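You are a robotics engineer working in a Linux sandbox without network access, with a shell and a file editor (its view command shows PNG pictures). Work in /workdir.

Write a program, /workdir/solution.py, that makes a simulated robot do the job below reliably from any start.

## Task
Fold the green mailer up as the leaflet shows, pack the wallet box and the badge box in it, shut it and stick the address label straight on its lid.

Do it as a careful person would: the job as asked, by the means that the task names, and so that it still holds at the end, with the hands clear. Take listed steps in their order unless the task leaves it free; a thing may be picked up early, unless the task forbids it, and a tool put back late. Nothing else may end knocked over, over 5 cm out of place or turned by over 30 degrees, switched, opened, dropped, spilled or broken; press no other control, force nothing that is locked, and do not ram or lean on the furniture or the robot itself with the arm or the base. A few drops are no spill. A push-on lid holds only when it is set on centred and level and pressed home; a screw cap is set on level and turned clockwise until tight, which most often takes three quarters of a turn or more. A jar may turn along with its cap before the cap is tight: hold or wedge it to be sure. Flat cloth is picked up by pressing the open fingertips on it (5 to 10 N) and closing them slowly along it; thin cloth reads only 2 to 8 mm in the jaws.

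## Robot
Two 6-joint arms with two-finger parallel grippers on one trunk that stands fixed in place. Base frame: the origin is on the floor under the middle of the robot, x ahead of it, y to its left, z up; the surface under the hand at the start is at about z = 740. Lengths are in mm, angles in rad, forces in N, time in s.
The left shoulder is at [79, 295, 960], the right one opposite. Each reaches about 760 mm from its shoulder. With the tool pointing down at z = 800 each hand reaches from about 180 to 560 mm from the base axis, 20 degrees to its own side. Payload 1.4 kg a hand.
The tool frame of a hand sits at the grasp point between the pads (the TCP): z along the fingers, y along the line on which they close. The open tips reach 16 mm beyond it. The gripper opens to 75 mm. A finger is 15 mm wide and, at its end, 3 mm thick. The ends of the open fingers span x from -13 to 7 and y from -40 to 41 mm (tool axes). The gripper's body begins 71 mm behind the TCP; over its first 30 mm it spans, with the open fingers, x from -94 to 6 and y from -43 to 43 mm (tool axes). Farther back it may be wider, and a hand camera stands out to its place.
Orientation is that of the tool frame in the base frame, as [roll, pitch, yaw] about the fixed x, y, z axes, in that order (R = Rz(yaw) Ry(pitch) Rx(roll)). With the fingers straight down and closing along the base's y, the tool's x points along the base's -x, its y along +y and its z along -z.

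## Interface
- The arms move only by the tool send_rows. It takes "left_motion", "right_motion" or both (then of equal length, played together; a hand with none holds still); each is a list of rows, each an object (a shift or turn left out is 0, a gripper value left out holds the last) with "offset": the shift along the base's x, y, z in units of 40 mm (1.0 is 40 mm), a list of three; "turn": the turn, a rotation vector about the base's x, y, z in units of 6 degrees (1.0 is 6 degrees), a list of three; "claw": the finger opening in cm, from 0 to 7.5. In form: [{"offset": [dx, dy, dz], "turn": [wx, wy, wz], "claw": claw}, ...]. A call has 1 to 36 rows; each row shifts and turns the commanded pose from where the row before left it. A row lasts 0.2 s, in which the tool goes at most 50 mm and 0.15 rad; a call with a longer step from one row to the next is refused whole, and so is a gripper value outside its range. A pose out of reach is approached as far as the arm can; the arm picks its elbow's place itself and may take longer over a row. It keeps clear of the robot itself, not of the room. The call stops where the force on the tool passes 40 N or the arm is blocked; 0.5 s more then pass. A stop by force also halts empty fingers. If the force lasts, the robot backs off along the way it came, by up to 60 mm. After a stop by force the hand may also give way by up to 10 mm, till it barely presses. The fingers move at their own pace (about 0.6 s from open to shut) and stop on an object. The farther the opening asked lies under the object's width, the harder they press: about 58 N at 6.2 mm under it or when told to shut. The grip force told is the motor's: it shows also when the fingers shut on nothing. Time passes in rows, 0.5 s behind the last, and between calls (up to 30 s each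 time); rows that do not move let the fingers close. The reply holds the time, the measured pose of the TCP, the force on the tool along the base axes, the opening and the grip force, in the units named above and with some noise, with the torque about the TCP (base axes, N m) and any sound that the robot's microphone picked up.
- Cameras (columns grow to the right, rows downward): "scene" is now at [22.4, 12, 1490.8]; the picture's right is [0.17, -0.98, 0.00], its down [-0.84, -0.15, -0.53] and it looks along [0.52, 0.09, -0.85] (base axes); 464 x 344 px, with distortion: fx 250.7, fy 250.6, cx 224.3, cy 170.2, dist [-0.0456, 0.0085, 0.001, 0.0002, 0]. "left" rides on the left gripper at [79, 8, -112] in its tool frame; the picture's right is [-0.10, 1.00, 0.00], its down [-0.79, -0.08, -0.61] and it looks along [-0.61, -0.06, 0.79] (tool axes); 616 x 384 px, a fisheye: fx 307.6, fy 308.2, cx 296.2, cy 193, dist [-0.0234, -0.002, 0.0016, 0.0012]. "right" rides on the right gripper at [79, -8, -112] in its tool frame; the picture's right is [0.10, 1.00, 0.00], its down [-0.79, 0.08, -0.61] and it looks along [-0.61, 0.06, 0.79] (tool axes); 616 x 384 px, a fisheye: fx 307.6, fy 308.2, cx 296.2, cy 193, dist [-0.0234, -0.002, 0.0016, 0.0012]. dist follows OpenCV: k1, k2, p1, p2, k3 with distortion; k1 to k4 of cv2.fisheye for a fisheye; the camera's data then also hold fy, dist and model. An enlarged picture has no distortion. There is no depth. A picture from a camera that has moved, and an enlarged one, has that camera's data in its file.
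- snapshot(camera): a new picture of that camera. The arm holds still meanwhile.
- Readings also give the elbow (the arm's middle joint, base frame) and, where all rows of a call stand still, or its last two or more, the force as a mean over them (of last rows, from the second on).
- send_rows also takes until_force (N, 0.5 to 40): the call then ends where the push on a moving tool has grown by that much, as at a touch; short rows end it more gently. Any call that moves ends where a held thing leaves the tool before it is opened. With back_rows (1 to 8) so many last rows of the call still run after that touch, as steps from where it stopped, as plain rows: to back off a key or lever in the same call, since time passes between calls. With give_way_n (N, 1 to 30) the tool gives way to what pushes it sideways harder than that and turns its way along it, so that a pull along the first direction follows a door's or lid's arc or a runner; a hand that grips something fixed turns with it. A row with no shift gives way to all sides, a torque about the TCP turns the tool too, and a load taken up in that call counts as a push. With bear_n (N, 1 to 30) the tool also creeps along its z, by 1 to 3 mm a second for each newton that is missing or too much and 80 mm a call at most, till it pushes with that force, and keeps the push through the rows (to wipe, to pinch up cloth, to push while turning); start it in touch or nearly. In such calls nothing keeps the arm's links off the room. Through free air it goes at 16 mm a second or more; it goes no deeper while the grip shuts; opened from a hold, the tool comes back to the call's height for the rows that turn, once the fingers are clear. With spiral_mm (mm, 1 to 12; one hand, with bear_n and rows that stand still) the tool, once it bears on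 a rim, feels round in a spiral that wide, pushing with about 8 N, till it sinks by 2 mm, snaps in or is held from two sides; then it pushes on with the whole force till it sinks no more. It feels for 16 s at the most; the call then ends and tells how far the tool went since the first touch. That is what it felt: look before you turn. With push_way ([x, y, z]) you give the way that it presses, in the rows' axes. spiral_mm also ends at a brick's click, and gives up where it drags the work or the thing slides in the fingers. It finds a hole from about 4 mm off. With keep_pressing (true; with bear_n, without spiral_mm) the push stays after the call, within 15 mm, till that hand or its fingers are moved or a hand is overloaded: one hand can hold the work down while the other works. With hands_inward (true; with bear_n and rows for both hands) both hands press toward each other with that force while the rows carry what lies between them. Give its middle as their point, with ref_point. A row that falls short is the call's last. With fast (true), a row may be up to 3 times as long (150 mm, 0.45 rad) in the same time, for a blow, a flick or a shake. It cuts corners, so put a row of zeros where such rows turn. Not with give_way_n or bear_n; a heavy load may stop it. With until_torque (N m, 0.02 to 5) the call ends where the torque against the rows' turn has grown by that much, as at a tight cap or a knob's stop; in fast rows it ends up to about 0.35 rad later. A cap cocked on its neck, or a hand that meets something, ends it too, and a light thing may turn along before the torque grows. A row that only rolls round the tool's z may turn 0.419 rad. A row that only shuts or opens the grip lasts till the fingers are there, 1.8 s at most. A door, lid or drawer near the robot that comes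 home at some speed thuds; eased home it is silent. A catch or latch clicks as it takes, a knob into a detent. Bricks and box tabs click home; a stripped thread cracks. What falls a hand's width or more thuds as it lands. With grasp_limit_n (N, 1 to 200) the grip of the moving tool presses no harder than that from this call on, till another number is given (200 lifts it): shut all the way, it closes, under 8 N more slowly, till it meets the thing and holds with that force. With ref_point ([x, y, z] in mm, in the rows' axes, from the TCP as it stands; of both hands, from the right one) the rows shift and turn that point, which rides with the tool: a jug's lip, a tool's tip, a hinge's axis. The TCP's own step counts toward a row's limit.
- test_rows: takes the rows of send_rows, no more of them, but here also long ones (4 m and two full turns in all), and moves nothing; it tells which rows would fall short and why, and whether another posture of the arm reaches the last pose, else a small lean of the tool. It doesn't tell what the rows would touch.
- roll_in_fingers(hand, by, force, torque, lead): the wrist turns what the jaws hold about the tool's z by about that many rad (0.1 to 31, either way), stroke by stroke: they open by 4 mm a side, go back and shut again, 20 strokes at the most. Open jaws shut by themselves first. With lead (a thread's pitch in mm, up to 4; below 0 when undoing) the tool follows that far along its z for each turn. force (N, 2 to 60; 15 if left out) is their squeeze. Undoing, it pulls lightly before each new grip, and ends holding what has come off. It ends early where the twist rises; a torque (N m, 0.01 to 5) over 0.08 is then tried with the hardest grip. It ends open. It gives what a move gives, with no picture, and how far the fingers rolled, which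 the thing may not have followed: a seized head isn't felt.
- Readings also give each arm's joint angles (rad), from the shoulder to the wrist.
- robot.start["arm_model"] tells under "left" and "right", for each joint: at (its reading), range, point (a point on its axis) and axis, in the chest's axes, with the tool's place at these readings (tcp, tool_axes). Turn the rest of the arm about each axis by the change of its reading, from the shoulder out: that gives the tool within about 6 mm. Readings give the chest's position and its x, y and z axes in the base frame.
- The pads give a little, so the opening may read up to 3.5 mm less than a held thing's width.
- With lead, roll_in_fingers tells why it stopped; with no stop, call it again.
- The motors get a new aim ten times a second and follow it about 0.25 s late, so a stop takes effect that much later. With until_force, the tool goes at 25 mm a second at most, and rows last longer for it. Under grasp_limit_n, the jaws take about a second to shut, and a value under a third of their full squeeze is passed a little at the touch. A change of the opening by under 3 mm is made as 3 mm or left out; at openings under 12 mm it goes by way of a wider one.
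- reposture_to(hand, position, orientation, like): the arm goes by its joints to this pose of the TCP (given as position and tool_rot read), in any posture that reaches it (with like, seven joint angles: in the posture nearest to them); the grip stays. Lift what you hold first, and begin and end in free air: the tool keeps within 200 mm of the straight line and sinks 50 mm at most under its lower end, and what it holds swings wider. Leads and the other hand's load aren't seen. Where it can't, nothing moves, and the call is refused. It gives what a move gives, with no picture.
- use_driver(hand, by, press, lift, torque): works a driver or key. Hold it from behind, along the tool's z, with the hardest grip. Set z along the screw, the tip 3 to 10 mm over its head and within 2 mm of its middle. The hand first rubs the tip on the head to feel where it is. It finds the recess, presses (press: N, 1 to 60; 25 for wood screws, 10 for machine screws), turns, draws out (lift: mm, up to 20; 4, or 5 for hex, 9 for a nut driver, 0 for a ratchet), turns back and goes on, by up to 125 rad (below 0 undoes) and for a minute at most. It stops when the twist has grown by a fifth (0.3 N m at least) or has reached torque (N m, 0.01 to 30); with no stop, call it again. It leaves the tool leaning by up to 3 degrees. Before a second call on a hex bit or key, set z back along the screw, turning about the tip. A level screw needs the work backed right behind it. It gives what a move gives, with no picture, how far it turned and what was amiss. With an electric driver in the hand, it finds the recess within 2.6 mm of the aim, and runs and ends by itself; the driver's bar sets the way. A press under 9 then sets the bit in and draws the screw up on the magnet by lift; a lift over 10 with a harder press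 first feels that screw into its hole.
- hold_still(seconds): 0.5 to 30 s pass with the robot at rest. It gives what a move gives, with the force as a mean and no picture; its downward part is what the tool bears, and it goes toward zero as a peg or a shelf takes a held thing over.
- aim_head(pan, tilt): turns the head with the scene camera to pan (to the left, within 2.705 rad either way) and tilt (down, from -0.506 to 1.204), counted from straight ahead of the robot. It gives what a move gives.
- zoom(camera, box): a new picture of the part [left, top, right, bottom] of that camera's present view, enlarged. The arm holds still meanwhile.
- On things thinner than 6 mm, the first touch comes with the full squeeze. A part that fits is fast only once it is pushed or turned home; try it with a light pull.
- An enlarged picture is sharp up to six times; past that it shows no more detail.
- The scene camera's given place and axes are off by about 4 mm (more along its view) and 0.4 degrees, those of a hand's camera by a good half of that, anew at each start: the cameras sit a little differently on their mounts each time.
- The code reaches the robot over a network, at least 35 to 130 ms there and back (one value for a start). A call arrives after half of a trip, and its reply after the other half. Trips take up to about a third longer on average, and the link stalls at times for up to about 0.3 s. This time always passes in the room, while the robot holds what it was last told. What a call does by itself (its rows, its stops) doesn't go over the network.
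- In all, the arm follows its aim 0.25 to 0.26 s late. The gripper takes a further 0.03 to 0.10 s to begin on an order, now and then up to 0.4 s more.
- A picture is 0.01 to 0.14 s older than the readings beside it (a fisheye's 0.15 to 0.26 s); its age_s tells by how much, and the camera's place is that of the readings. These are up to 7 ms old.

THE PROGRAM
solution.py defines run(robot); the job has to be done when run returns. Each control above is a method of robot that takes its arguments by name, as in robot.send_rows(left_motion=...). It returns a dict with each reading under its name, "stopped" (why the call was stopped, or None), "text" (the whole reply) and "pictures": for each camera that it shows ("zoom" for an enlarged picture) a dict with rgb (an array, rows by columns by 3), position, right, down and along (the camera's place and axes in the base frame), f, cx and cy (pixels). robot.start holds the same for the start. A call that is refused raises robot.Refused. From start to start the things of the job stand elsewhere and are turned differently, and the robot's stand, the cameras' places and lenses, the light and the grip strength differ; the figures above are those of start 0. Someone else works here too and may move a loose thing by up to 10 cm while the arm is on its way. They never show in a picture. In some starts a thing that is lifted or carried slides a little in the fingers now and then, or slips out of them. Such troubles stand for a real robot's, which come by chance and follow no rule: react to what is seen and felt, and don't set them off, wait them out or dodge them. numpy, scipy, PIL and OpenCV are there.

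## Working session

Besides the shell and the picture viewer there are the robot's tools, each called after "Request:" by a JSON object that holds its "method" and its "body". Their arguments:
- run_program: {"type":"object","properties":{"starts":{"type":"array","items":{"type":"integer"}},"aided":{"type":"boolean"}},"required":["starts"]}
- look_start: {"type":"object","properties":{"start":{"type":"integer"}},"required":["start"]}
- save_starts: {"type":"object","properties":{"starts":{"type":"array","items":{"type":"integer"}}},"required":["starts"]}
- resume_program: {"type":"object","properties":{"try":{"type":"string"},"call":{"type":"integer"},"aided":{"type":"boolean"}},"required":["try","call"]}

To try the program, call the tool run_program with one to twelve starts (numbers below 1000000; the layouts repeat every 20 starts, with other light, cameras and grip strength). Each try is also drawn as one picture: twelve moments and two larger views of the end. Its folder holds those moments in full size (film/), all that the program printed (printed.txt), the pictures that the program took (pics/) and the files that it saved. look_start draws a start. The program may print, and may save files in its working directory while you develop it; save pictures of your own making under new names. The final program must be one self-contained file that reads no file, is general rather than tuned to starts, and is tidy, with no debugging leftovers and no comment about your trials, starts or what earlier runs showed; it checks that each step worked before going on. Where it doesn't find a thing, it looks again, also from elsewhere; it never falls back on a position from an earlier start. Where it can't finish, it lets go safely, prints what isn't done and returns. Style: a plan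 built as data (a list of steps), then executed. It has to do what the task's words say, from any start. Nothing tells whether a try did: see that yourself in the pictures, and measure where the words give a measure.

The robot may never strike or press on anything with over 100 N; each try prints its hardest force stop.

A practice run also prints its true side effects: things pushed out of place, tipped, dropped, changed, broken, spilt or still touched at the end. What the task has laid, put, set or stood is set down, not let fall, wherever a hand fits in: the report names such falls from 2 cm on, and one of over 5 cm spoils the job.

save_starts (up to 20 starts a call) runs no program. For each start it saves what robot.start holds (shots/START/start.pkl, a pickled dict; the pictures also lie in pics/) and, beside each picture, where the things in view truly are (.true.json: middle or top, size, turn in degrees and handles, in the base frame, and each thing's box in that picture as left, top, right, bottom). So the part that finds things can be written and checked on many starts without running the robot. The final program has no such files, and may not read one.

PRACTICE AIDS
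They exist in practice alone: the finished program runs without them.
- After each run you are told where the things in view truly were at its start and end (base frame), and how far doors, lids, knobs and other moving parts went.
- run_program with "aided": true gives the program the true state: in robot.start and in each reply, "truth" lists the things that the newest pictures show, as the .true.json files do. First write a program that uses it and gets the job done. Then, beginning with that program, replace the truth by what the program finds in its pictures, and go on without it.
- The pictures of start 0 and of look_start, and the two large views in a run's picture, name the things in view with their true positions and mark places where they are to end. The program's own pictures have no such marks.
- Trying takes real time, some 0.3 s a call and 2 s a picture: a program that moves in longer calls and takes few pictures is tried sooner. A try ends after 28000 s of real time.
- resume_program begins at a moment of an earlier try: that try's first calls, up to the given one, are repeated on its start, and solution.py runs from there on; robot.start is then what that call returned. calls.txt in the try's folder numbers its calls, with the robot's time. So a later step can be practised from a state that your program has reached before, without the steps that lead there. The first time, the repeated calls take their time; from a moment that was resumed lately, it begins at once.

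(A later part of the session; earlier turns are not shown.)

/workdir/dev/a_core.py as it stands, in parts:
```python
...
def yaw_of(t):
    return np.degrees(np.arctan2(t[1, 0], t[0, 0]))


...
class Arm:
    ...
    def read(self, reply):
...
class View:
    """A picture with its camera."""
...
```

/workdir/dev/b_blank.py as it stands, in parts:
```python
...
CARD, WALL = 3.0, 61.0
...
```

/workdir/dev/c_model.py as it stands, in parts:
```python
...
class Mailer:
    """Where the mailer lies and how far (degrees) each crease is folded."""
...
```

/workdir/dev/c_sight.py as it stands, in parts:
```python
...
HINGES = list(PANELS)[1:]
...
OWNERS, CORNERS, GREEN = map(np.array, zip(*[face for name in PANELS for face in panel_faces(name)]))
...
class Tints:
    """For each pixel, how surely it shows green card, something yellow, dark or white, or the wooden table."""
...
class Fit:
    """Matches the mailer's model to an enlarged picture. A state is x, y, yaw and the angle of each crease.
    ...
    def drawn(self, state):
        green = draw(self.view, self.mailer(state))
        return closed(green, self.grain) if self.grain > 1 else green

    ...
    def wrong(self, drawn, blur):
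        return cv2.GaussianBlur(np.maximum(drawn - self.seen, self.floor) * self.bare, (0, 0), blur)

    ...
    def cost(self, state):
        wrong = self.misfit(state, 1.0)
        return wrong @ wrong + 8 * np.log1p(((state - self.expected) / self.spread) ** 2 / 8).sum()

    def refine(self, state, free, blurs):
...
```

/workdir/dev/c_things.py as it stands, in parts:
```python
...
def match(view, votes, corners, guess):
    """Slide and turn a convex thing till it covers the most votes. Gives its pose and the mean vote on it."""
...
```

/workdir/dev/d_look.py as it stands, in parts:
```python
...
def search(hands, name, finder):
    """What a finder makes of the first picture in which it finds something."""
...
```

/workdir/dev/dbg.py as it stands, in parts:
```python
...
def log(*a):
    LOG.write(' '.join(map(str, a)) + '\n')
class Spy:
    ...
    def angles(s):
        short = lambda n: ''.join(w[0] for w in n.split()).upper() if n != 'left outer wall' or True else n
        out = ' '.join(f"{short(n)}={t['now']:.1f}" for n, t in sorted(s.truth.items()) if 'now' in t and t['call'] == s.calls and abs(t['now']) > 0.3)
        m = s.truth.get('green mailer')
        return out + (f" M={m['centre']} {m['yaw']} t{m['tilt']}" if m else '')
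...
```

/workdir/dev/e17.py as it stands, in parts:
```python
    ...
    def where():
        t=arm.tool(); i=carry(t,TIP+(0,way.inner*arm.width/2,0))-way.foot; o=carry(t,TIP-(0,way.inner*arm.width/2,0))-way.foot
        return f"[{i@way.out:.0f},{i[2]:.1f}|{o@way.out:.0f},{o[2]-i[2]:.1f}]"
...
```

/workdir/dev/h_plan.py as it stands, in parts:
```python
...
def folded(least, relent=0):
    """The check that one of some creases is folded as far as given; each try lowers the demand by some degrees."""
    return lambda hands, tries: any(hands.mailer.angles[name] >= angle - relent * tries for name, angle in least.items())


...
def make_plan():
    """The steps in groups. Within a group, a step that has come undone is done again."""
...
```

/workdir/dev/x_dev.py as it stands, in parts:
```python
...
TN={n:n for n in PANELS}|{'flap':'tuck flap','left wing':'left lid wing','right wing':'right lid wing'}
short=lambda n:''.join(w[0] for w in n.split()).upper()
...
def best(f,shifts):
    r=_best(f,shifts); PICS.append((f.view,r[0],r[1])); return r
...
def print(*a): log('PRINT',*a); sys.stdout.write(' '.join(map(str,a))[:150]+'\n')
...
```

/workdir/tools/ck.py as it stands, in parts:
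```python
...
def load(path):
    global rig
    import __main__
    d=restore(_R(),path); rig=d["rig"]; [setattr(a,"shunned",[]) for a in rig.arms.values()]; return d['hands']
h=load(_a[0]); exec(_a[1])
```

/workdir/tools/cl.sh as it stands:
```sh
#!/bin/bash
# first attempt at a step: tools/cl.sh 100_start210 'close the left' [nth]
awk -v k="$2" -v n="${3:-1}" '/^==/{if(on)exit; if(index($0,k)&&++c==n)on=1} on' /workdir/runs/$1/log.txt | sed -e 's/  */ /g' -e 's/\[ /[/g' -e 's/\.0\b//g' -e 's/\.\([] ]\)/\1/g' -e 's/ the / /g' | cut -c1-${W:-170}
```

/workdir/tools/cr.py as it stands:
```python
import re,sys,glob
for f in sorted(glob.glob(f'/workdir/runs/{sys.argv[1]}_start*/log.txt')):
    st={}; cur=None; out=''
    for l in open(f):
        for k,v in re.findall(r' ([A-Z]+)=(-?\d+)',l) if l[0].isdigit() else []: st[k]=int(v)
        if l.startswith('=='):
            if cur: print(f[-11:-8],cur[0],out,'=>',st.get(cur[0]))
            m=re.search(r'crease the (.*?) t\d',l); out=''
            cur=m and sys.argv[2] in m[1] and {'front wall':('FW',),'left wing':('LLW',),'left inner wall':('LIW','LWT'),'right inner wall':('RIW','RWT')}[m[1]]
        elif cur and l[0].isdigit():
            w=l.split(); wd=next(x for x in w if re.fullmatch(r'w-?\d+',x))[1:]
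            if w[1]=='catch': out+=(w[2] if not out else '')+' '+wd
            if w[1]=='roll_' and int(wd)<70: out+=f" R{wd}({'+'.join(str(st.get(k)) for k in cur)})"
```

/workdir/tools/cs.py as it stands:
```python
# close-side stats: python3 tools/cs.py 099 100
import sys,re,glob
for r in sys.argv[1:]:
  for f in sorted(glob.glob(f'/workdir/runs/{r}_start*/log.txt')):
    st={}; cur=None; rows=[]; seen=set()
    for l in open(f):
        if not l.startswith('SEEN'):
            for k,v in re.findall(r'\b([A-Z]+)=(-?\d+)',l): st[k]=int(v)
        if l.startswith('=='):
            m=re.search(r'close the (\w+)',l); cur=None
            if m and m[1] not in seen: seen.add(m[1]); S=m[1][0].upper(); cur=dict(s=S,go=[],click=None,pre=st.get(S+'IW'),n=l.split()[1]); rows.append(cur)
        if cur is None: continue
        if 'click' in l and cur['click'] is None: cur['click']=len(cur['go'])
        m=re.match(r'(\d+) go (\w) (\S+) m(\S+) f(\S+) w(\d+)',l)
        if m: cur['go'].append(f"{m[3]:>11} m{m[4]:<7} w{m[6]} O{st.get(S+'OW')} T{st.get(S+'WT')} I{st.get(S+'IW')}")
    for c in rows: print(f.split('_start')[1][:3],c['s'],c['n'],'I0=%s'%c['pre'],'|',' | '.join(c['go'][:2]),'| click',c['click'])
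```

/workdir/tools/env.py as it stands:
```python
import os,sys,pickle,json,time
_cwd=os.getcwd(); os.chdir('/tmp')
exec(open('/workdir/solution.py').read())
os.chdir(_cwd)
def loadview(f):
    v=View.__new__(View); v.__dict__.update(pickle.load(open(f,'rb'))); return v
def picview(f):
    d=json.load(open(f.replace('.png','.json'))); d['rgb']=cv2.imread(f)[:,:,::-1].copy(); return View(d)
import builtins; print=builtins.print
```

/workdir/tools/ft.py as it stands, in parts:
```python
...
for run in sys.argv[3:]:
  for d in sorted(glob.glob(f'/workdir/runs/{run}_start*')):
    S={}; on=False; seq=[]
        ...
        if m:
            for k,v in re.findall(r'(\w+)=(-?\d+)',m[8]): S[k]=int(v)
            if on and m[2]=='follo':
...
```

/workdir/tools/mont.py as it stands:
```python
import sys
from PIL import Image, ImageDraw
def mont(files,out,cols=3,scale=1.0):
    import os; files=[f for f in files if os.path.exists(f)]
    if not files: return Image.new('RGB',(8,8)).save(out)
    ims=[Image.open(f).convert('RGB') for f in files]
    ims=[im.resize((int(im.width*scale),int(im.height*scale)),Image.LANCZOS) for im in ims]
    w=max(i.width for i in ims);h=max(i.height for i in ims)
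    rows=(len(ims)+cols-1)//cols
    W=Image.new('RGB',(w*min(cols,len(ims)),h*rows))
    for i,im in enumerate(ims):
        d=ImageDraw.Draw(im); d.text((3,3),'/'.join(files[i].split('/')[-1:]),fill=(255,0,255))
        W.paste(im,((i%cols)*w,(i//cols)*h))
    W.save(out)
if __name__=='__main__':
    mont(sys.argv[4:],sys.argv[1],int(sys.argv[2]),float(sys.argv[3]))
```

```bash
cd /workdir; for i in 2 3 4; do tools/cl.sh 112_start609 'stand the front wall' $i | cut -c1-140; done; grep -h -A12 '^== .*stand the front wall' runs/11[12]_start*/log.txt | grep -E '^SEEN FW' | cut -c1-40 | tr '\n' ';'; ls runs/112_start609/*SEEN.png
```

```text
== 262 stand front wall up t0 cpu113
 need swing front wall up 0.76
264 bear l -164,-3,-6 m-1,3,9 f0,2,-20 w66 LBE=-1 LFE=-3 LLW=-3
268 swing r 98,-22,27 m-1,-7,-1 f0,0,-3 w2 FW=138 LFE=-5 LIW=2 LOW=-6 LWT=1 M=[431,14,744]-99 RBE=-1 RFE=-21 ROW=1 t2
270 swing r 145,-54,62 m0,-1,0 f1,-1,1 w30 LIW=0 LLW=-3 LWT=-0 M=[431,13,742]-99 RFE=-7 ROW=0 t0
273 clear l -159,1,41 m-5,-3,-2 f0,0,2 w66 BW=75 FW=82 RLW=0
SEEN RFE=-6 [425 16] -98 [431, 13, 742] -99 fit 3,3
== 275 stand front wall up t0 cpu122
 need swing front wall up 0.59
276 trave l -165,10,33 m0,-10,-5 f0,0,-1 w66 RBE=-1
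277 bear l -164,-4,-6 m-1,4,9 f0,2,-20 w66 RFE=-7
280 swing r 96,-23,26 m1,-5,-2 f1,1,-2 w2 FW=139 LFE=-6 M=[432,13,741]-98 RBE=-1 RFE=-9 ROW=0
282 swing r 147,-54,61 m-1,-2,0 f0,0,0 w30 LFE=-5 LLW=-3 M=[433,13,742]-98
285 clear l -162,-1,39 m-1,-1,0 f0,0,1 w66 BW=74 FW=82
SEEN RFE=-0 [427 16] -97 [433, 13, 742] -98 fit 3,3
== 287 stand front wall up t0 cpu132
 need swing front wall up 0.56
288 trave l -162,8,31 m-3,-8,-3 f0,0,0 w66 RBE=-1
289 bear l -162,-4,-6 m-3,4,9 f0,2,-21 w66 
293 swing r 96,-26,27 m0,-3,-1 f1,1,-2 w2 FW=139 LFE=-7 LOW=-1 LWT=0 M=[434,13,742]-98 RBE=-1 RFE=-19 ROW=0
295 swing r 147,-56,61 m-1,1,0 f0,0,0 w30 LFE=-5 LLW=-3 LOW=-0
297 clear l -160,-1,42 m-3,-2,-2 f0,0,2 w66 BW=74 FW=83
SEEN [428 16] -97 [434, 13, 742] -98 fit 3,3
PRINT STOPPED 4 tries to stand front wall up have failed
SEEN FW=82? LFE=-1 RFE=-6? [395.  35.] -;SEEN FW=82? RFE=-6? [420.  39.] -96 [422;SEEN FW=82? RFE=-9 [431.  14.] -101 [431;SEEN FW=82? LFE=-5 [426.  16.] -101 [430;SEEN FW=71? [412.  70.] -67 [409.0, 66.0;SEEN FW=82? RFE=-9? [415.  71.] -66 [411;SEEN FW=82? RFE=-6 [425.  13.] -99 [417.;SEEN FW=82? [424.  17.] -98 [415.0, 18.0;SEEN FW=82? RFE=-6 [430.  17.] -96 [429.;SEEN FW=70? [414.  53.] -68 [418.0, 51.0;SEEN FW=77? [416.  55.] -69 [421.0, 53.0;SEEN FW=82 RFE=-9? [410.  63.] -107 [408;SEEN FW=83? LFE=-4 [454.  48.] -87 [453.;SEEN FW=83? RFE=-7 [429.  13.] -99 [431.;SEEN FW=82? LFE=-0 [420.  21.] -95 [424.;SEEN FW=81? LFE=-1 [427.  17.] -100 [427;SEEN FW=71? LBE=2(-1) [382.  18.] -72 [3;SEEN FW=82? [426.  14.] -99 [422.0, 11.0;SEEN FW=72? [409.  69.] -68 [404.0, 68.0;SEEN FW=83? LFE=-7 [412.  70.] -69 [407.;SEEN FW=82? LFE=0 LBE=3? RFE=-9 [422.  1;SEEN FW=71? RFE=-5 [413.  33.] -69 [416.;SEEN FW=83? LFE=-7 [414.  34.] -69 [418.;SEEN FW=82? LFE=-2 RFE=-10 [429.  15.] -;runs/112_start609/069SEEN.png
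runs/112_start609/085SEEN.png
runs/112_start609/101SEEN.png
runs/112_start609/119SEEN.png
runs/112_start609/153SEEN.png
runs/112_start609/175SEEN.png
runs/112_start609/189SEEN.png
runs/112_start609/200SEEN.png
runs/112_start609/211SEEN.png
runs/112_start609/225SEEN.png
runs/112_start609/237SEEN.png
runs/112_start609/251SEEN.png
runs/112_start609/262SEEN.png
runs/112_start609/275SEEN.png
runs/112_start609/287SEEN.png
runs/112_start609/299SEEN.png
```

```bash
cd /workdir; cat dev/dbg.py; sed -n 1,128p dev/x_dev.py | grep -n "SEEN" ; cat tools/ck.py; python3 tools/mont.py /tmp/m.png 2 1.5 runs/112_start609/262SEEN.png runs/112_start609/275SEEN.png
```

```text
# ---------------------------------------------------------------- development only
import sys, pickle, time, traceback
np.set_printoptions(precision=1, suppress=True, linewidth=200)
LOG = open('log.txt', 'w', buffering=1)
def log(*a):
    LOG.write(' '.join(map(str, a)) + '\n')
class Spy:
    def __init__(s, robot, calls=0):
        s._r = robot; s.start = robot.start; s.Refused = robot.Refused; s.calls = calls; s.truth = {}; s.last = {}
        s.eat(robot.start)
    def eat(s, r):
        for t in r.get('truth') or []: s.truth[t['name'].replace('green mailer ', '')] = dict(t, call=s.calls)
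        s.last = r
    def __getattr__(s, name):
        f = getattr(s._r, name)
        def g(**kw):
            r = f(**kw); s.calls += 1; s.eat(r)
            extra = [l for l in r['text'].split('\n') if any(w in l for w in ('sound', 'heard', 'click', 'reach', 'stopped', 'thud', 'left the'))]
            if extra: log('   !', s.calls, extra)
            return r
        return g
    def angles(s):
        short = lambda n: ''.join(w[0] for w in n.split()).upper() if n != 'left outer wall' or True else n
        out = ' '.join(f"{short(n)}={t['now']:.1f}" for n, t in sorted(s.truth.items()) if 'now' in t and t['call'] == s.calls and abs(t['now']) > 0.3)
        m = s.truth.get('green mailer')
        return out + (f" M={m['centre']} {m['yaw']} t{m['tilt']}" if m else '')
def state(rig, side, tag='', frame=None):
    a = rig.arms[side]; F = np.eye(4) if frame is None else inv(frame); R = F[:3, :3]
    log(f'[{rig.robot.calls}]', tag, side[0], 'tip', carry(F, a.tip()), 'miss', R @ a.miss(), 'push', R @ a.push(), f'w{a.width:.0f}', rig.robot.angles())
import types
_m = types.ModuleType('sol'); sys.modules['sol'] = _m
def _register():
    for k, v in list(globals().items()):
        if isinstance(v, type) and v.__module__ in (__name__, 'sol', 'builtins') and k not in ('Spy',) and not k.startswith('_'):
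            try: v.__module__ = 'sol'; setattr(_m, k, v)
            except TypeError: pass
def save(name, **things):
    _register()
    rig = things['rig']; robot = rig.robot; rig.robot = None
    pickle.dump(dict(things, calls=robot.calls), open(name + '.pkl', 'wb')); rig.robot = robot
def restore(robot, path):
    _register()
    d = pickle.load(open('/workdir/runs/' + path + '.pkl', 'rb'))
    d['rig'].robot = Spy(robot, d['calls'])
    return d
def keep(view, name):
    cv2.imwrite(name + '.png', view.rgb[:, :, ::-1])
    pickle.dump({k: v for k, v in view.__dict__.items()}, open(name + '.view', 'wb'))
49:look=wrap_look(look,'SEEN'); look_at_lid=wrap_look(look_at_lid,'LID')
# offline look at a checkpoint: python3 tools/ck.py RUN_startK/NNN 'code'
import sys
_a=sys.argv[1:]; sys.argv=[0,'']
exec(open('/workdir/tools/dry2.py').read())
class _R:
    start=st; calls=0; Refused=Exception
def load(path):
    global rig
    import __main__
    d=restore(_R(),path); rig=d["rig"]; [setattr(a,"shunned",[]) for a in rig.arms.values()]; return d['hands']
h=load(_a[0]); exec(_a[1])
```

View /tmp/m.png

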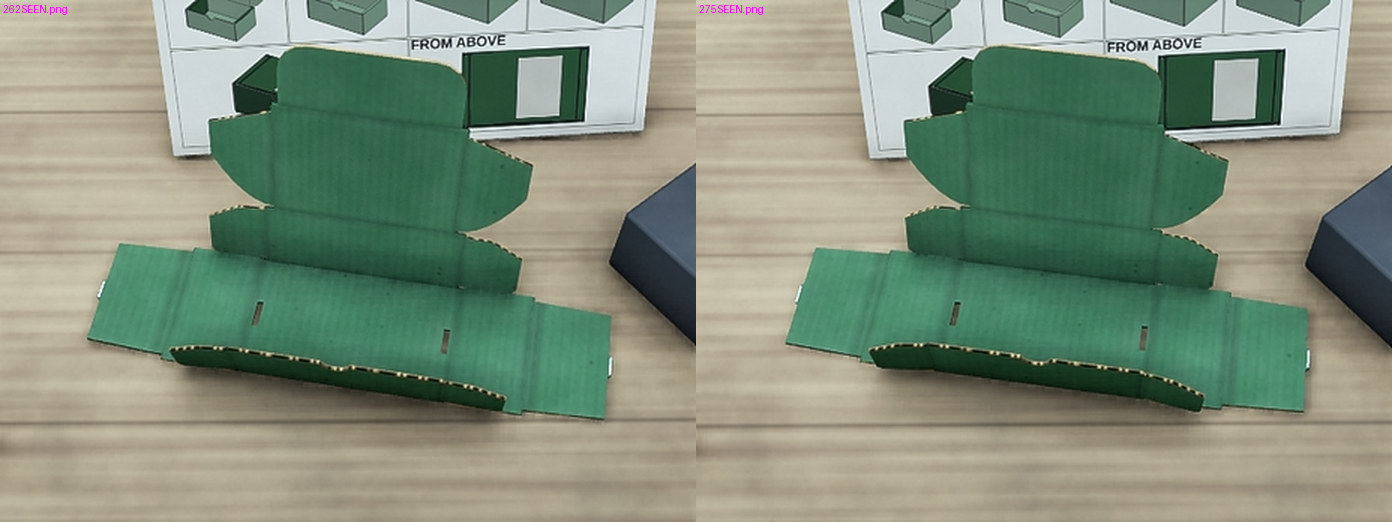

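```bash
cd /workdir; cat > /tmp/q.py <<'E'
import pickle
v=View.__new__(View); v.__dict__.update(pickle.load(open('/workdir/runs/112_start609/275SEEN.view','rb')))
m=h.mailer
print({k:round(float(a)) for k,a in m.angles.items()})
un=("front wall","left front ear","right front ear")
f=Fit(v,m.folded({'front wall':85}),un,set())
mis,b=f.best([(0,0,0)]); print(mis,b.angles['front wall'])
s=np.r_[b.place[:2,3],yaw_of(b.place),[b.angles[n] for n in HINGES]]
i=3+HINGES.index('front wall')
for a in range(58,92,2):
    t=s.copy(); t[i]=a
    t2=f.refine(t,[3+HINGES.index(n) for n in un[1:]],(3,1.5))
    print(a,round(f.cost(t)),round(f.cost(t2)),end='; ')
t=s.copy(); t[i]=82
T=Tints(v)
im=np.vstack([np.hstack([f.seen,f.bare]),np.hstack([np.abs(f.wrong(f.drawn(s),1))*2,np.abs(f.wrong(f.drawn(t),1))*2])])
cv2.imwrite('/tmp/m.png',cv2.resize((im*255).clip(0,255).astype(np.uint8),None,fx=1.5,fy=1.5))
E
python3 tools/ck.py 112_start609/275 "exec(open('/tmp/q.py').read())" 2>&1 | tail -5
```

```text
{'base': 0, 'front wall': 63, 'back wall': 74, 'lid': 1, 'flap': 6, 'left front ear': -3, 'left back ear': -2, 'left outer wall': 0, 'left wall top': 0, 'left inner wall': 0, 'left wing': -3, 'right front ear': -6, 'right back ear': -1, 'right outer wall': -1, 'right wall top': 1, 'right inner wall': 1, 'right wing': 0}
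0.0032346216 63.0
58 184 158; 60 107 95; 62 57 55; 64 63 71; 66 121 123; 68 145 150; 70 148 148; 72 153 150; 74 153 153; 76 144 141; 78 133 125; 80 103 101; 82 67 67; 84 75 72; 86 112 108; 88 132 126; 90 133 135; 
```

View /tmp/m.png

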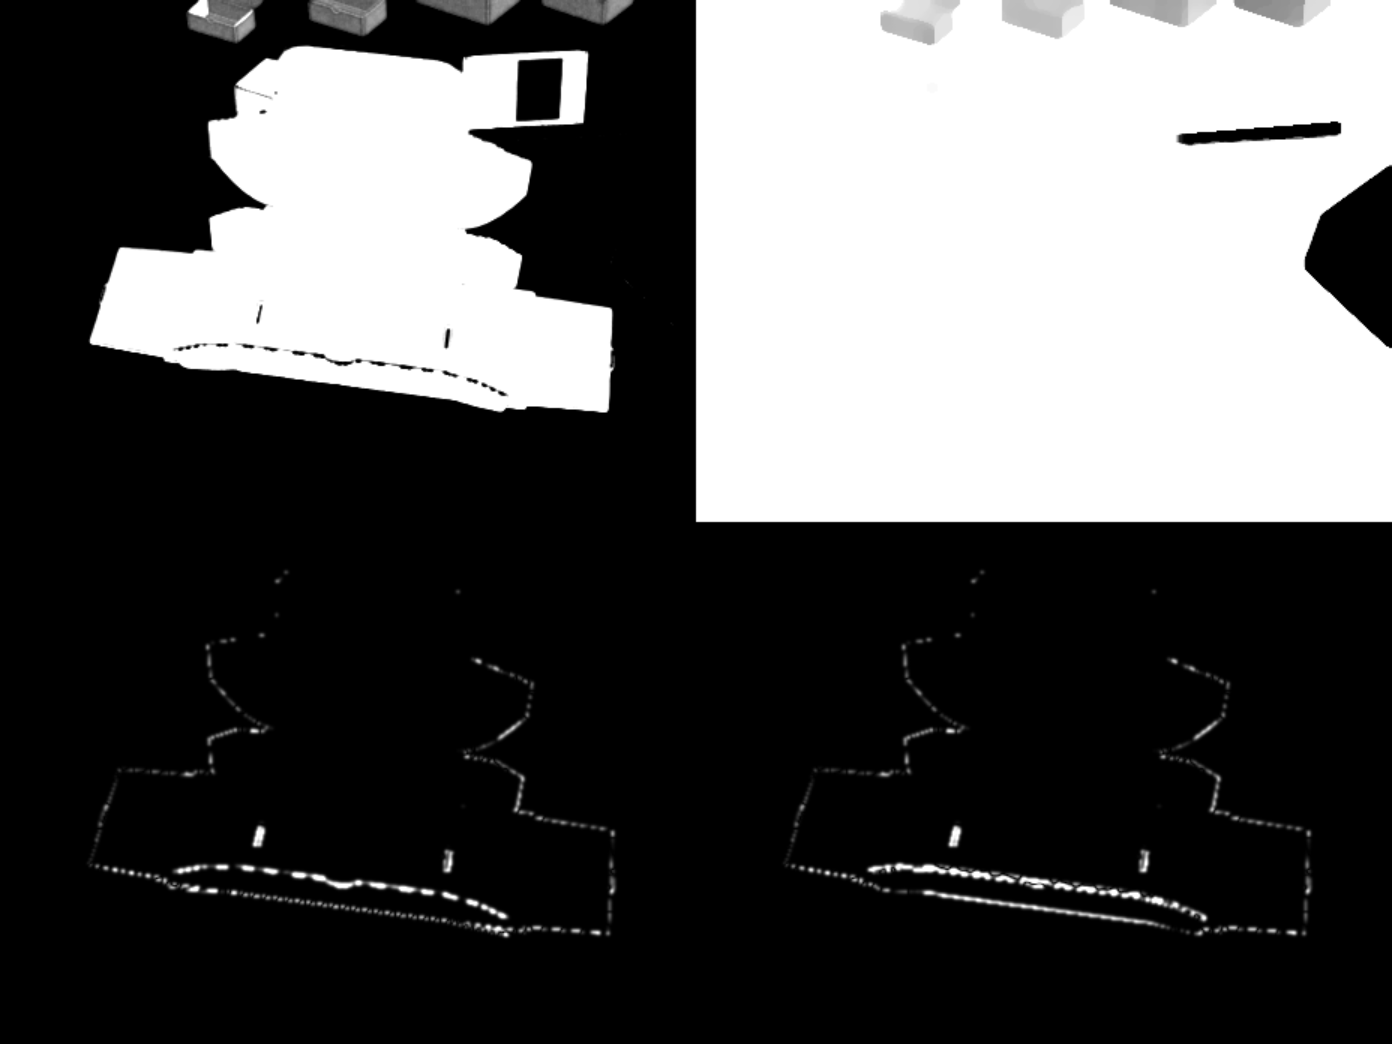

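```bash
cd /workdir; sed -n 1,75p dev/x_dev.py
```

```text
FINE=[False]
_move=Rig.move
def _logged(rig,paths,step=30.0,slips=0,**o):
    o['slips']=slips
    fr=sys._getframe(1); tag=fr.f_code.co_name
    n=len(next(iter(paths.values())))
    groups=[{s:p[i:i+1] for s,p in paths.items()} for i in range(n)] if FINE[0] and tag not in('travel','press','let_go') else [paths]
    for g in groups:
        try: _move(rig,g,step,**o)
        finally:
            for s in g:
                if tag not in('travel','let_go','press') or np.linalg.norm(rig.arms[s].miss())>9: brief(rig,s,tag)
Rig.move=_logged
_last=['']
def brief(rig,side,tag):
    a=rig.arms[side]; F=inv(HANDS[0].mailer.place) if HANDS else np.eye(4); R=F[:3,:3]; I=lambda v:','.join(str(int(round(x))) for x in v)
    now=set(re.sub(r'\.\d','',rig.robot.angles()).replace(', ',',').replace('] ',']').split()); d=' '.join(sorted(now-set(_last[0]))); _last[0]=now
    log(rig.robot.calls,tag[:5],side[0],I(carry(F,a.tip())),'m'+I(R@a.miss()),'f'+I(R@a.push()),f'w{a.width:.0f}',d)
import re
HANDS=[]
_need=Hands.need
def need(h,score,what):
    if type(h) is Hands: log('  need',what,round(float(score),2))
    _need(h,score,what)
Hands.need=need
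TN={n:n for n in PANELS}|{'flap':'tuck flap','left wing':'left lid wing','right wing':'right lid wing'}
short=lambda n:''.join(w[0] for w in n.split()).upper()
PICS=[]
_best=Fit.best
def best(f,shifts):
    r=_best(f,shifts); PICS.append((f.view,r[0],r[1])); return r
Fit.best=best
def seen(h,tag,c0,m=None):
    R=h.rig.robot; t=R.truth
    tr={n:t[TN[n]]['now'] for n in PANELS if 'now' in t.get(TN[n],{}) and t[TN[n]]['call']>c0}
    m=t.get('green mailer',{})
    old=getattr(h,'_ang',{}); h._ang=dict(h.mailer.angles)
    log(tag,' '.join(f"{short(n)}={a:.0f}"+(f"({tr[n]:.0f})" if n in tr and abs(tr[n]-a)>3 else '' if n in tr else '?') for n,a in h.mailer.angles.items() if abs(a-old.get(n,0))>3 or abs(tr.get(n,a)-a)>10),h.mailer.place[:2,3].round(),round(yaw_of(h.mailer.place)),m.get('centre'),m.get('yaw'),'fit',','.join(f'{p[1]*1000:.0f}' for p in PICS))
    if PICS:
        v=PICS[-1][0]; v.mailer=(h.mailer.place,h.mailer.angles); keep(v,f'{R.calls:03d}{tag}')
    PICS.clear()
def wrap_look(f,tag):
    def g(h,*a):
        c0=h.rig.robot.calls
        try: f(h,*a)
        finally: seen(h,tag,c0)
    return g
look=wrap_look(look,'SEEN'); look_at_lid=wrap_look(look_at_lid,'LID')
def off(h,name,place,per=180):
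    t=h.rig.robot.truth.get(name)
    log('AT',name,place[:2,3].round(),round(yaw_of(place)),t and (place[:2,3]-t['centre'][:2]).round(),t and round(wrap(yaw_of(place)-t['yaw'],per),1),t and t['tilt'])
_fb=find_box
def find_box(h,n): _fb(h,n); off(h,n,h.things[n].frame)
_fl=find_label
def find_label(h): _fl(h); off(h,'address label',h.label,360)
_co=come_over
def come_over(h,n,tool,claw):
    if type(h) is not Hands: return _co(h,n,tool,claw)
    c=h.rig.robot.calls; _l=h.rig.look
    def lk(cam): v=_l(cam); keep(v,f'{c:03d}over'); return v
    h.rig.look=lk
    try: d=_co(h,n,tool,claw)
    finally: del h.rig.look
    log('  over',gap(h.things[n].frame,d@h.things[n].frame)*[1,1,1,57,57,57]); return d
_match=match
def match(view,votes,corners,guess):
    r=_match(view,votes,corners,guess); fr=sys._getframe(1)
    if fr.f_code.co_name=='aim_label':
        L=fr.f_locals; R=L['rig'].robot; t=R.truth.get('address label'); M=R.truth.get('green mailer'); keep(view,f'{R.calls:03d}aim')
        log('  AIM',R.calls,L['view'].camera,'fit',round(L['misfit'],3),'share',round(r[1],2),'seen',carry(inv(L['mailer'].place),r[0][:3,3]),round(wrap(yaw_of(r[0])-yaw_of(L['mailer'].place),180),1),
            'true',*((carry(inv(flat(*M['centre'][:2],M['yaw'])),t['centre']),round(wrap(t['yaw']-M['yaw'],180),1),t['tilt'],R.calls-t['call'],'M',M['centre'],M['yaw'],L['mailer'].place[:2,3],round(yaw_of(L['mailer'].place),1)) if t and M else ()))
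    return r
_drag=drag
def drag(h,goal):
```

```bash
cd /workdir; cat > tools/edge.py <<'E'
# refit saved views with several edge tints: python3 tools/edge.py 'step text' RUNS...
import sys
_b=sys.argv[1:]; sys.argv=[0,'']
exec(open('/workdir/tools/dry2.py').read())
import glob,pickle,re
G0=GREEN.astype(float); slot=(OWNERS==0)&(G0==0)&(CORNERS[:,:,2].min(1)>CARD)
steps={s.what.replace('the ',''):s for g in make_plan() for s in g}
for run in _b[1:]:
  for d in sorted(glob.glob(f'/workdir/runs/{run}_start*')):
    L=open(d+'/log.txt').read().split('\n'); T={}; cur=None
    for j,l in enumerate(L):
        m=re.match(r'== (\d+) (.*) t\d+ cpu',l)
        if m: cur=m[2].replace('the ','')
        if re.match(r'\d+ ',l):
            for k,v in re.findall(r'(\w+)=(-?\d+)',l): T[k]=int(v)
        if l.startswith('SEEN') and cur and re.search(_b[0],cur) and j+1<len(L) and L[j+1].startswith('=='):
            c=int(L[j+1].split()[1]); f=f'{d}/{c:03d}SEEN.view'
            try: D=pickle.load(open(f,'rb'))
            except OSError: continue
            v=View.__new__(View); v.__dict__.update(D); un=steps[cur].creases; n=un[0]; M=Mailer(*v.mailer)
            out=[]
            for e in (0,.3,.5):
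                GREEN=np.where((G0==0)&~slot,e,G0)
                F=Fit(v,M,un,set()); mis,b=F.best([(0,0,0)])
                s=np.r_[b.place[:2,3],yaw_of(b.place),[b.angles[k] for k in HINGES]]; i=3+HINGES.index(n)
                alt=min((F.cost(np.r_[s[:i],a,s[i+1:]]),a) for a in range(0,110,2) if abs(a-s[i])>8)
                out.append(f'{b.angles[n]:.0f} (+{alt[0]-F.cost(s):.0f}@{alt[1]}) {mis*1000:.0f}')
            print(d[-3:],n,'true',T.get(short(TN[n])),'|',' | '.join(out),flush=True)
E
cd /tmp; (timeout 560 python3 /workdir/tools/edge.py 'stand front' 112 > /tmp/e1.txt 2>&1 &); timeout 560 python3 /workdir/tools/edge.py 'left front ear|right back ear' 112 > /tmp/e2.txt 2>&1; cat /tmp/e1.txt /tmp/e2.txt
```

```text
602 front wall true 78 | 77 (+47@60) 2 | 77 (+60@60) 2 | 77 (+53@62) 2
602 front wall true 84 | 83 (+34@60) 3 | 83 (+56@60) 2 | 83 (+51@62) 2
603 front wall true 77 | 76 (+76@62) 2 | 76 (+81@64) 2 | 77 (+65@64) 4
603 front wall true 83 | 83 (+62@62) 2 | 82 (+69@62) 2 | 82 (+60@64) 3
604 front wall true 73 | 72 (+75@62) 2 | 72 (+82@62) 2 | 72 (+76@106) 3
604 front wall true 83 | 82 (+53@62) 2 | 82 (+65@64) 2 | 82 (+54@64) 3
605 front wall true 73 | 72 (+92@62) 2 | 72 (+94@62) 3 | 72 (+86@104) 4
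605 front wall true 83 | 81 (+69@62) 2 | 81 (+79@64) 3 | 81 (+63@64) 4
606 front wall true 73 | 71 (+173@106) 3 | 71 (+128@106) 6 | 71 (+95@106) 8
606 front wall true 83 | 82 (+91@62) 3 | 81 (+90@62) 4 | 81 (+80@64) 6
607 front wall true 83 | 82 (+78@62) 3 | 82 (+75@64) 3 | 82 (+67@64) 4
608 front wall true 78 | 77 (+81@62) 2 | 77 (+75@64) 3 | 77 (+64@64) 4
608 front wall true 84 | 82 (+64@62) 3 | 82 (+66@64) 3 | 82 (+59@64) 3
609 front wall true 79 | 63 (+11@80) 3 | 79 (+25@64) 2 | 78 (+27@64) 2
609 front wall true 82 | 63 (+19@82) 3 | 82 (+27@62) 2 | 82 (+28@64) 2
609 front wall true 82 | 63 (+28@84) 3 | 82 (+21@62) 2 | 82 (+26@64) 2
610 front wall true 73 | 72 (+102@62) 2 | 72 (+97@108) 3 | 72 (+72@108) 5
610 front wall true 84 | 83 (+55@64) 3 | 83 (+61@64) 3 | 82 (+60@66) 4
611 front wall true 73 | 72 (+105@62) 3 | 72 (+93@64) 3 | 72 (+79@64) 5
602 left front ear true 77 | 78 (+19@88) 3 | 79 (+13@88) 2 | 79 (+9@90) 2
602 right back ear true 78 | 78 (+36@70) 2 | 79 (+29@88) 1 | 80 (+18@88) 2
603 left front ear true 77 | 79 (+19@88) 2 | 81 (+12@72) 3 | 81 (+8@72) 4
603 right back ear true 77 | 78 (+35@92) 2 | 78 (+24@90) 2 | 80 (+13@88) 4
604 left front ear true 78 | 79 (+19@88) 2 | 80 (+13@88) 2 | 80 (+9@88) 3
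604 right back ear true 74 | 75 (+33@66) 2 | 75 (+22@84) 2 | 75 (+14@84) 3
605 left front ear true 79 | 81 (+19@72) 2 | 81 (+14@90) 3 | 80 (+10@72) 4
605 right back ear true 77 | 78 (+49@88) 2 | 79 (+33@88) 3 | 80 (+29@90) 4
606 left front ear true 78 | 80 (+21@88) 3 | 80 (+14@88) 4 | 81 (+11@72) 6
606 right back ear true 77 | 79 (+36@96) 3 | 79 (+22@90) 4 | 80 (+13@90) 7
607 left front ear true 75 | 76 (+23@84) 3 | 76 (+15@68) 3 | 76 (+11@68) 5
607 right back ear true 77 | 78 (+25@88) 2 | 79 (+16@88) 3 | 80 (+9@90) 6
608 left front ear true 74 | 75 (+17@66) 2 | 75 (+13@66) 3 | 75 (+10@84) 4
608 right back ear true 74 | 75 (+41@66) 2 | 76 (+30@86) 3 | 77 (+21@86) 5
610 left front ear true 75 | 77 (+15@94) 2 | 75 (+12@84) 3 | 75 (+8@84) 4
610 right back ear true 77 | 78 (+34@70) 2 | 78 (+31@88) 2 | 80 (+20@88) 4
611 left front ear true 77 | 79 (+23@88) 3 | 79 (+14@88) 3 | 79 (+11@88) 5
611 right back ear true 77 | 78 (+43@86) 2 | 78 (+34@88) 3 | 79 (+24@88) 5
612 left front ear true 74 | 75 (+20@88) 2 | 75 (+14@88) 3 | 77 (+10@68) 4
612 right back ear true 74 | 75 (+41@66) 2 | 76 (+26@84) 3 | 77 (+22@94) 4
615 left front ear true 76 | 78 (+20@70) 2 | 78 (+16@68) 3 | 78 (+12@68) 4
615 right back ear true 78 | 79 (+36@106) 2 | 79 (+22@98) 3 | 81 (+12@90) 4
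```

```bash
cd /workdir; grep -nE '^==|^SEEN|^LID|PRINT|DRAG' runs/112_start612/log.txt | tail -20 | cut -c1-170; tools/cl.sh 112_start612 'close the left' 1 | cut -c1-150;  python3 tools/cs.py 112 | cut -c1-200
```

```text
213:SEEN LIW=11(14) [413.  62.] -98 [417.0, 62.0, 742.0] -98.0 fit 2,3
214:== 289 tip the back wall upright t0 cpu143
215:  DRAG to [410.  10.] -90
230:SEEN  [411.  25.] -92 [415.0, 25.0, 741.0] -92.0 fit 3
231:  DRAG to [410.  10.] -90
246:SEEN  [411.  13.] -90 [415.0, 13.0, 742.0] -90.0 fit 4
249:SEEN BW=79? [413.  13.] -90 [416.0, 13.0, 741.0] -90.0 fit 2,3
250:== 323 crease the left inner wall t0 cpu161
267:SEEN LIW=15(23) [411.  12.] -90 [414.0, 12.0, 742.0] -90.0 fit 3,3
268:== 343 tip the front wall upright t0 cpu169
272:SEEN FW=84? [411.  13.] -90 [414.0, 12.0, 742.0] -90.0 fit 4,3
273:== 350 close the left side t0 cpu176
300:SEEN LFE=30(82) LBE=52(77) LOW=48 LWT=51(31) LIW=60(77) RFE=61 RBE=61? [417.  15.] -88 [420.0, 15.0, 741.0] -88.0 fit 5,6
301:== 385 close the left side t0 cpu194
327:SEEN LFE=77(82) LWT=51(30) LIW=59(76) [430.  -1.] -91 [433.0, -1.0, 741.0] -91.0 fit 4,4
328:== 418 close the left side t0 cpu214
356:SEEN LFE=85(81) LBE=66? LWT=57(29) LIW=51(77) [432.  -2.] -90 [436.0, -2.0, 741.0] -90.0 fit 6,3
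357:== 450 close the left side t0 cpu234
384:SEEN LFE=75? LBE=72? LWT=60(30) LIW=48(77) [437. -18.] -90 [441.0, -18.0, 741.0] -90.0 fit 6,4
385:PRINT STOPPED 4 tries to close the left side have failed
== 350 close left side t0 cpu176
 need close left side 0.63
352 bear r 30,-11,-1 m-5,11,7 f-2,0,-19 w0 FW=85 LBE=75
355 go l -68,-16,52 m0,6,4 f-1,0,1 w56 BW=72 FW=76 LBE=88 LFE=88 LIW=82 LOW=86 LWT=17
 need stand walls up 0.79
359 settl r 75,3,81 m-3,0,2 f-2,0,-1 w57 LBE=87 LOW=85
360 settl r 69,3,86 m3,0,-3 f0,0,0 w57 
361 bear_ r 75,-1,46 m-8,5,7 f-6,2,-15 w20 LBE=89 LFE=89 LIW=83 LLW=-1 LWT=16 M=[414,13,741]-90 RFE=76
 ! 362 ['stopped in row 12 (left hand): held thing left tool; commanded pose is now measured one']
363 move l -75,-14,29 m2,4,4 f4,3,-20 w40 FW=88 LBE=88 LFE=88 LIW=113 LOW=84 LWT=18 M=[416,11,741]-90 RBE=75
363 move r 74,1,46 m-6,3,7 f-4,2,-14 w19 
363 go l -75,-14,29 m2,4,4 f4,3,-20 w40 
367 go l -78,-19,26 m5,9,7 f6,5,-21 w40 FW=89 LFE=89 LIW=87 LWT=47 M=[416,14,741]-89 RBE=71 RFE=73 ROW=0
 ! 371 ['stopped in row 5 (left hand): held thing left tool; commanded pose is now measured one']
372 move l -74,-19,21 m1,9,12 f2,1,-17 w48 FW=91 LIW=99 LWT=35 M=[418,15,741]-88 RBE=68 RFE=68
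372 move r 73,7,45 m-5,-3,8 f-1,1,-12 w20 
372 go l -74,-19,21 m1,9,12 f2,1,-17 w48 
 ! 374 ['stopped in row 7 (left hand): held thing left tool; commanded pose is now measured one']
 ! 377 ['stopped in row 13 (left hand): held thing left tool; commanded pose is now measured one']
378 move l -72,-19,19 m-1,9,14 f0,1,-16 w50 LIW=100 LWT=34 M=[420,13,741]-88 RBE=58 RFE=62
378 move r 76,10,43 m-8,-6,10 f-4,1,-12 w20 
378 move l -72,-19,19 m-1,9,14 f0,1,-16 w50 
378 move r 76,10,43 m-8,-6,10 f-4,1,-12 w20 
378 go l -72,-19,19 m-1,9,14 f0,1,-16 w50 
379 go l -109,-13,82 m-1,3,3 f-2,-1,1 w57 LIW=98 LLW=-2 M=[420,14,742]-88 RBE=57
381 clear r 110,6,66 m-4,2,10 f1,-1,3 w21 BW=79 FW=84 L=-0 LFE=81 M=[420,15,741]-88 RBE=60 RFE=61 RIW=0
382 trave r 476,-147,210 m-8,3,10 f-1,-1,14 w0 LBE=77 LIW=76 LLW=-2 LOW=49 LWT=31
SEEN LFE=30(82) LBE=52(77) LOW=48 LWT=51(31) LIW=60(77) RFE=61 RBE=61? [417 15] -88 [420, 15, 741] -88 fit 5,6
602 L 350 I0=15 |  -75,-10,58 m7,0,-1  w55 O91 T45 I32 |  -78,-13,28 m5,3,5   w40 O88 T96 I32 | click 3
602 R 391 I0=18 |     72,2,56 m-5,-2,0 w56 O90 T52 I32 |    76,-2,31 m-3,2,2  w40 O88 T98 I30 | click 3
603 L 342 I0=9 |   -71,-6,54 m3,-4,2  w56 O92 T58 I23 |  -75,-12,38 m2,2,-5  w40 O90 T70 I22 | click 3
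603 R 390 I0=15 |     70,6,49 m-2,4,7  w56 O87 T61 I30 |     78,6,27 m-5,4,6  w39 O90 T99 I27 | click 3
604 L 359 I0=19 |  -72,-10,54 m4,0,2   w56 O91 T50 I37 |  -77,-12,29 m4,2,3   w40 O90 T98 I30 | click 3
604 R 418 I0=15 |     69,7,57 m-1,3,0  w56 O89 T54 I30 |     75,4,29 m-2,6,4  w40 O88 T98 I29 | click 2
605 L 332 I0=14 |  -71,-11,53 m4,1,4   w56 O89 T61 I29 |  -75,-13,28 m2,3,5   w43 O88 T97 I34 | click 2
605 R 372 I0=18 |   69,-14,49 m-2,4,7  w56 O87 T58 I37 |   75,-15,29 m-2,5,4  w40 O88 T98 I30 | click 3
606 L 300 I0=6 |  -71,-10,53 m3,0,3   w55 O90 T66 I20 |  -75,-12,30 m2,2,3   w40 O90 T99 I25 | click 3
606 R 349 I0=16 |   70,-13,50 m-2,3,6  w56 O87 T59 I33 |   77,-13,27 m-4,3,6  w40 O90 T98 I27 | click 3
607 L 301 I0=14 |    -73,1,54 m6,-1,2  w56 O94 T50 I29 |   -75,-3,30 m2,3,3   w40 O89 T98 I30 | click 3
607 R 358 I0=14 |     69,0,54 m-2,0,2  w55 O89 T58 I27 |    77,-1,29 m-4,1,3  w40 O88 T98 I29 | click 2
608 L 304 I0=13 |   -73,-9,54 m5,-1,2  w56 O93 T50 I27 |  -75,-13,28 m2,3,5   w40 O89 T93 I35 | click 3
608 R 352 I0=14 |    70,-2,50 m-2,2,6  w56 O89 T61 I27 |    75,-3,28 m-2,3,5  w40 O89 T98 I27 | click 3
610 L 267 I0=12 |  -69,-13,52 m2,3,4   w56 O89 T59 I31 |  -75,-14,31 m2,4,1   w40 O89 T98 I33 | click 2
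610 R 319 I0=15 |    69,-2,52 m-2,2,5  w56 O90 T57 I30 |    72,-1,27 m0,1,6   w41 O88 T98 I31 | click 2
611 L 284 I0=14 |   -73,-9,52 m6,-1,4  w56 O94 T52 I31 |  -75,-13,26 m3,3,7   w43 O89 T98 I29 | click 3
611 R 329 I0=16 |    69,-2,50 m-2,2,6  w56 O87 T58 I33 |    75,-2,27 m-3,2,5  w41 O89 T98 I29 | click 2
612 L 350 I0=23 |  -68,-16,52 m0,6,4   w56 O86 T17 I82 |  -75,-14,29 m2,4,4   w40 O84 T18 I113 | click None
615 L 325 I0=18 |  -74,-12,54 m6,2,2   w56 O92 T47 I34 |  -77,-13,25 m4,3,8   w43 O88 T96 I33 | click 3
615 R 380 I0=23 |   68,-13,50 m0,3,6   w56 O87 T46 I53 |   74,-15,30 m-1,5,3  w40 O88 T98 I34 | click 2
```

```bash
cd /workdir; python3 tools/cr.py 112 inner | cut -c1-210; grep -h -A22 '^== .*crease the .* inner' runs/11[12]_start*/log.txt | grep -E '^SEEN .*IW' | sed 's/\[.*//' | tr '\n' ';' | sed 's/SEEN //g'; echo; python3 tools/cs.py 111 | cut -c1-75
```

```text
602 LIW l 46 65 65 R64(11+11) 62 59 R52(34+1) => 15
602 RIW r 44 60 59 R59(16+7) 58 58 R54(37+0) => 18
603 LIW l 65 65 R64(11+11) 62 62 R59(24+9) => 9
603 RIW r 45 62 62 R59(13+9) 57 57 R56(32+1) => 15
604 LIW l 45 64 64 R63(11+11) 62 63 R58(24+9) => 12
604 LIW l 63 63 R60(29+5) 55 55 R53(40+0) => 19
604 RIW r 44 60 60 R59(15+7) 58 57 R56(33+2) => 15
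605 LIW l 45 63 63 R60(13+9) 59 59 R55(32+2) => 14
605 RIW r 45 62 60 R59(16+7) 60 60 R56(37+1) => 18
606 LIW l 45 65 65 R62(12+11) 62 62 R61(18+14) => 6
606 RIW r 45 46 58 58 R58(16+6) 58 59 R52(36+0) => 16
607 LIW l 52 62 R62(10+10) 59 59 R54(32+0) => 14
607 RIW r 63 63 R63(11+11) 44 58 57 R54(32+1) => 14
608 LIW l 44 60 60 R60(14+8) 59 59 R55(30+1) => 13
608 RIW r 46 65 62 R62(12+12) 63 63 R55(31+0) => 14
610 LIW l 59 59 R56(19+2) 62 62 R43(12+1) 53 54 R51(32+-3) => 12
610 RIW r 44 62 62 R61(12+11) 56 56 R52(34+0) => 15
611 LIW l 44 59 60 R58(16+6) 60 60 R56(35+0) => 14
611 RIW r 43 60 60 R59(15+7) 59 58 R55(36+0) => 16
612 LIW l 44 65 65 R61(12+11) 60 62 R43(9+1) 53 59 R50(33+-3) => 14
612 LIW l 58 57 R56(33+2) 58 57 R52(45+0) => 23
615 LIW l 63 63 R59(14+8) 60 60 R60(23+9) => 9
615 LIW l 66 66 R63(23+8) 61 61 R57(37+5) => 18
615 RIW r 44 52 48 R44(1+0) 44 51 51 R47(34+0) 57 58 R53(46+0) => 23
LIW=14 ;RIW=21 ;LIW=15 ;RIW=18? ;LIW=21 ;RIW=19 ;LIW=9 ;RIW=15? ;LIW=11 ;LIW=18 ;RFE=76 RIW=17 ;LIW=16 ;RFE=80? RIW=14(18) ;BW=67? LIW=16(20) ;LIW=13 ;RIW=17(11) ;LIW=11(7) ;LIW=18 ;RFE=75 RIW=20 ;LIW=16 ;RIW=14 ;LIW=17 ;RIW=15 ;LIW=18(22) ;RFE=76? RIW=20 ;LIW=17 ;RIW=18 ;LIW=12 ;RFE=78? RIW=15 ;LIW=13 ;LIW=16(20) ;RIW=14 ;LIW=12 ;RIW=16 ;LIW=12(6) ;RFE=71? RIW=15 ;LIW=14 ;RIW=21(14) ;LIW=15 ;RFE=67 RIW=16 ;LIW=13 ;RIW=11(16) ;BW=66? LIW=13 ;RIW=17 ;LIW=15(23) ;LIW=8 ;LIW=18 ;
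500 L 313 I0=15 |   -69,-2,54 m1,2,2   w55 O90 T56 I31 |   -75,-1,33 m2,1,0
500 R 388 I0=19 |    68,-7,49 m-1,7,7  w56 O85 T57 I40 |    77,-3,29 m-4,3,
501 L 304 I0=14 |  -71,-10,53 m3,0,3   w57 O90 T54 I34 |  -77,-11,29 m5,1,4
501 R 346 I0=14 |   65,-16,45 m2,6,11  w56 O88 T69 I30 |   74,-17,30 m-1,7,
502 L 414 I0=20 |   -72,-8,54 m4,-2,2  w56 O91 T44 I41 |  -78,-11,29 m5,1,4
502 R 460 I0=18 |    67,-3,53 m1,3,3   w56 O89 T54 I35 |    75,-5,29 m-2,5,
504 L 417 I0=9 |  -76,-11,51 m9,1,5   w56 O93 T57 I22 |  -75,-12,35 m2,2,-2
504 R 503 I0=18 |   70,-13,45 m-3,3,11 w56 O88 T65 I36 |   75,-14,27 m-2,4,
505 L 362 I0=20 |   -70,-8,54 m3,-2,2  w56 O92 T44 I41 |  -73,-12,26 m0,2,7
505 R 405 I0=19 |   68,-13,48 m-1,3,8  w56 O88 T55 I39 |   74,-15,27 m-1,5,
506 L 335 I0=15 |  -69,-12,53 m2,2,4   w56 O90 T56 I32 |  -76,-13,29 m3,3,4
506 R 375 I0=17 |     67,9,53 m0,1,4   w57 O88 T46 I44 |    75,12,28 m-3,-2
510 L 257 I0=20 |  -67,-11,56 m0,1,1   w56 O89 T41 I47 |  -74,-15,28 m1,5,5
510 R 324 I0=11 |    69,-3,49 m-2,3,7  w56 O89 T63 I29 |    77,-3,30 m-5,3,
511 L 308 I0=14 |  -74,-10,52 m7,0,4   w57 O93 T53 I29 |  -74,-14,27 m2,4,6
511 R 356 I0=10 |   71,-11,51 m-3,1,5  w56 O89 T64 I21 |   77,-12,28 m-4,2,
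513 L 378 I0=19 |   -72,-9,55 m5,-1,1  w56 O91 T42 I40 |  -78,-12,28 m5,2,5
513 R 431 I0=21 |   68,-16,51 m0,6,5   w56 O86 T49 I46 |   78,-15,31 m-5,5,
514 L 345 I0=15 |  -72,-14,53 m4,4,3   w56 O94 T50 I31 |  -75,-15,30 m2,5,2
514 R 389 I0=14 |   68,-13,52 m-1,3,4  w56 O89 T62 I28 |   75,-16,28 m-2,6,
516 L 279 I0=17 |    -71,0,54 m3,0,2   w56 O94 T44 I36 |   -75,-3,29 m3,3,4
516 R 322 I0=12 |   69,-15,49 m-1,5,7  w56 O86 T73 I26 |   72,-14,29 m1,4,3
518 L 339 I0=21 |  -70,-10,57 m2,0,-1  w56 O91 T40 I44 |  -76,-13,25 m3,3,8
518 R 381 I0=19 |   71,-11,49 m-4,1,7  w56 O87 T60 I39 |   75,-13,32 m-2,3,
```

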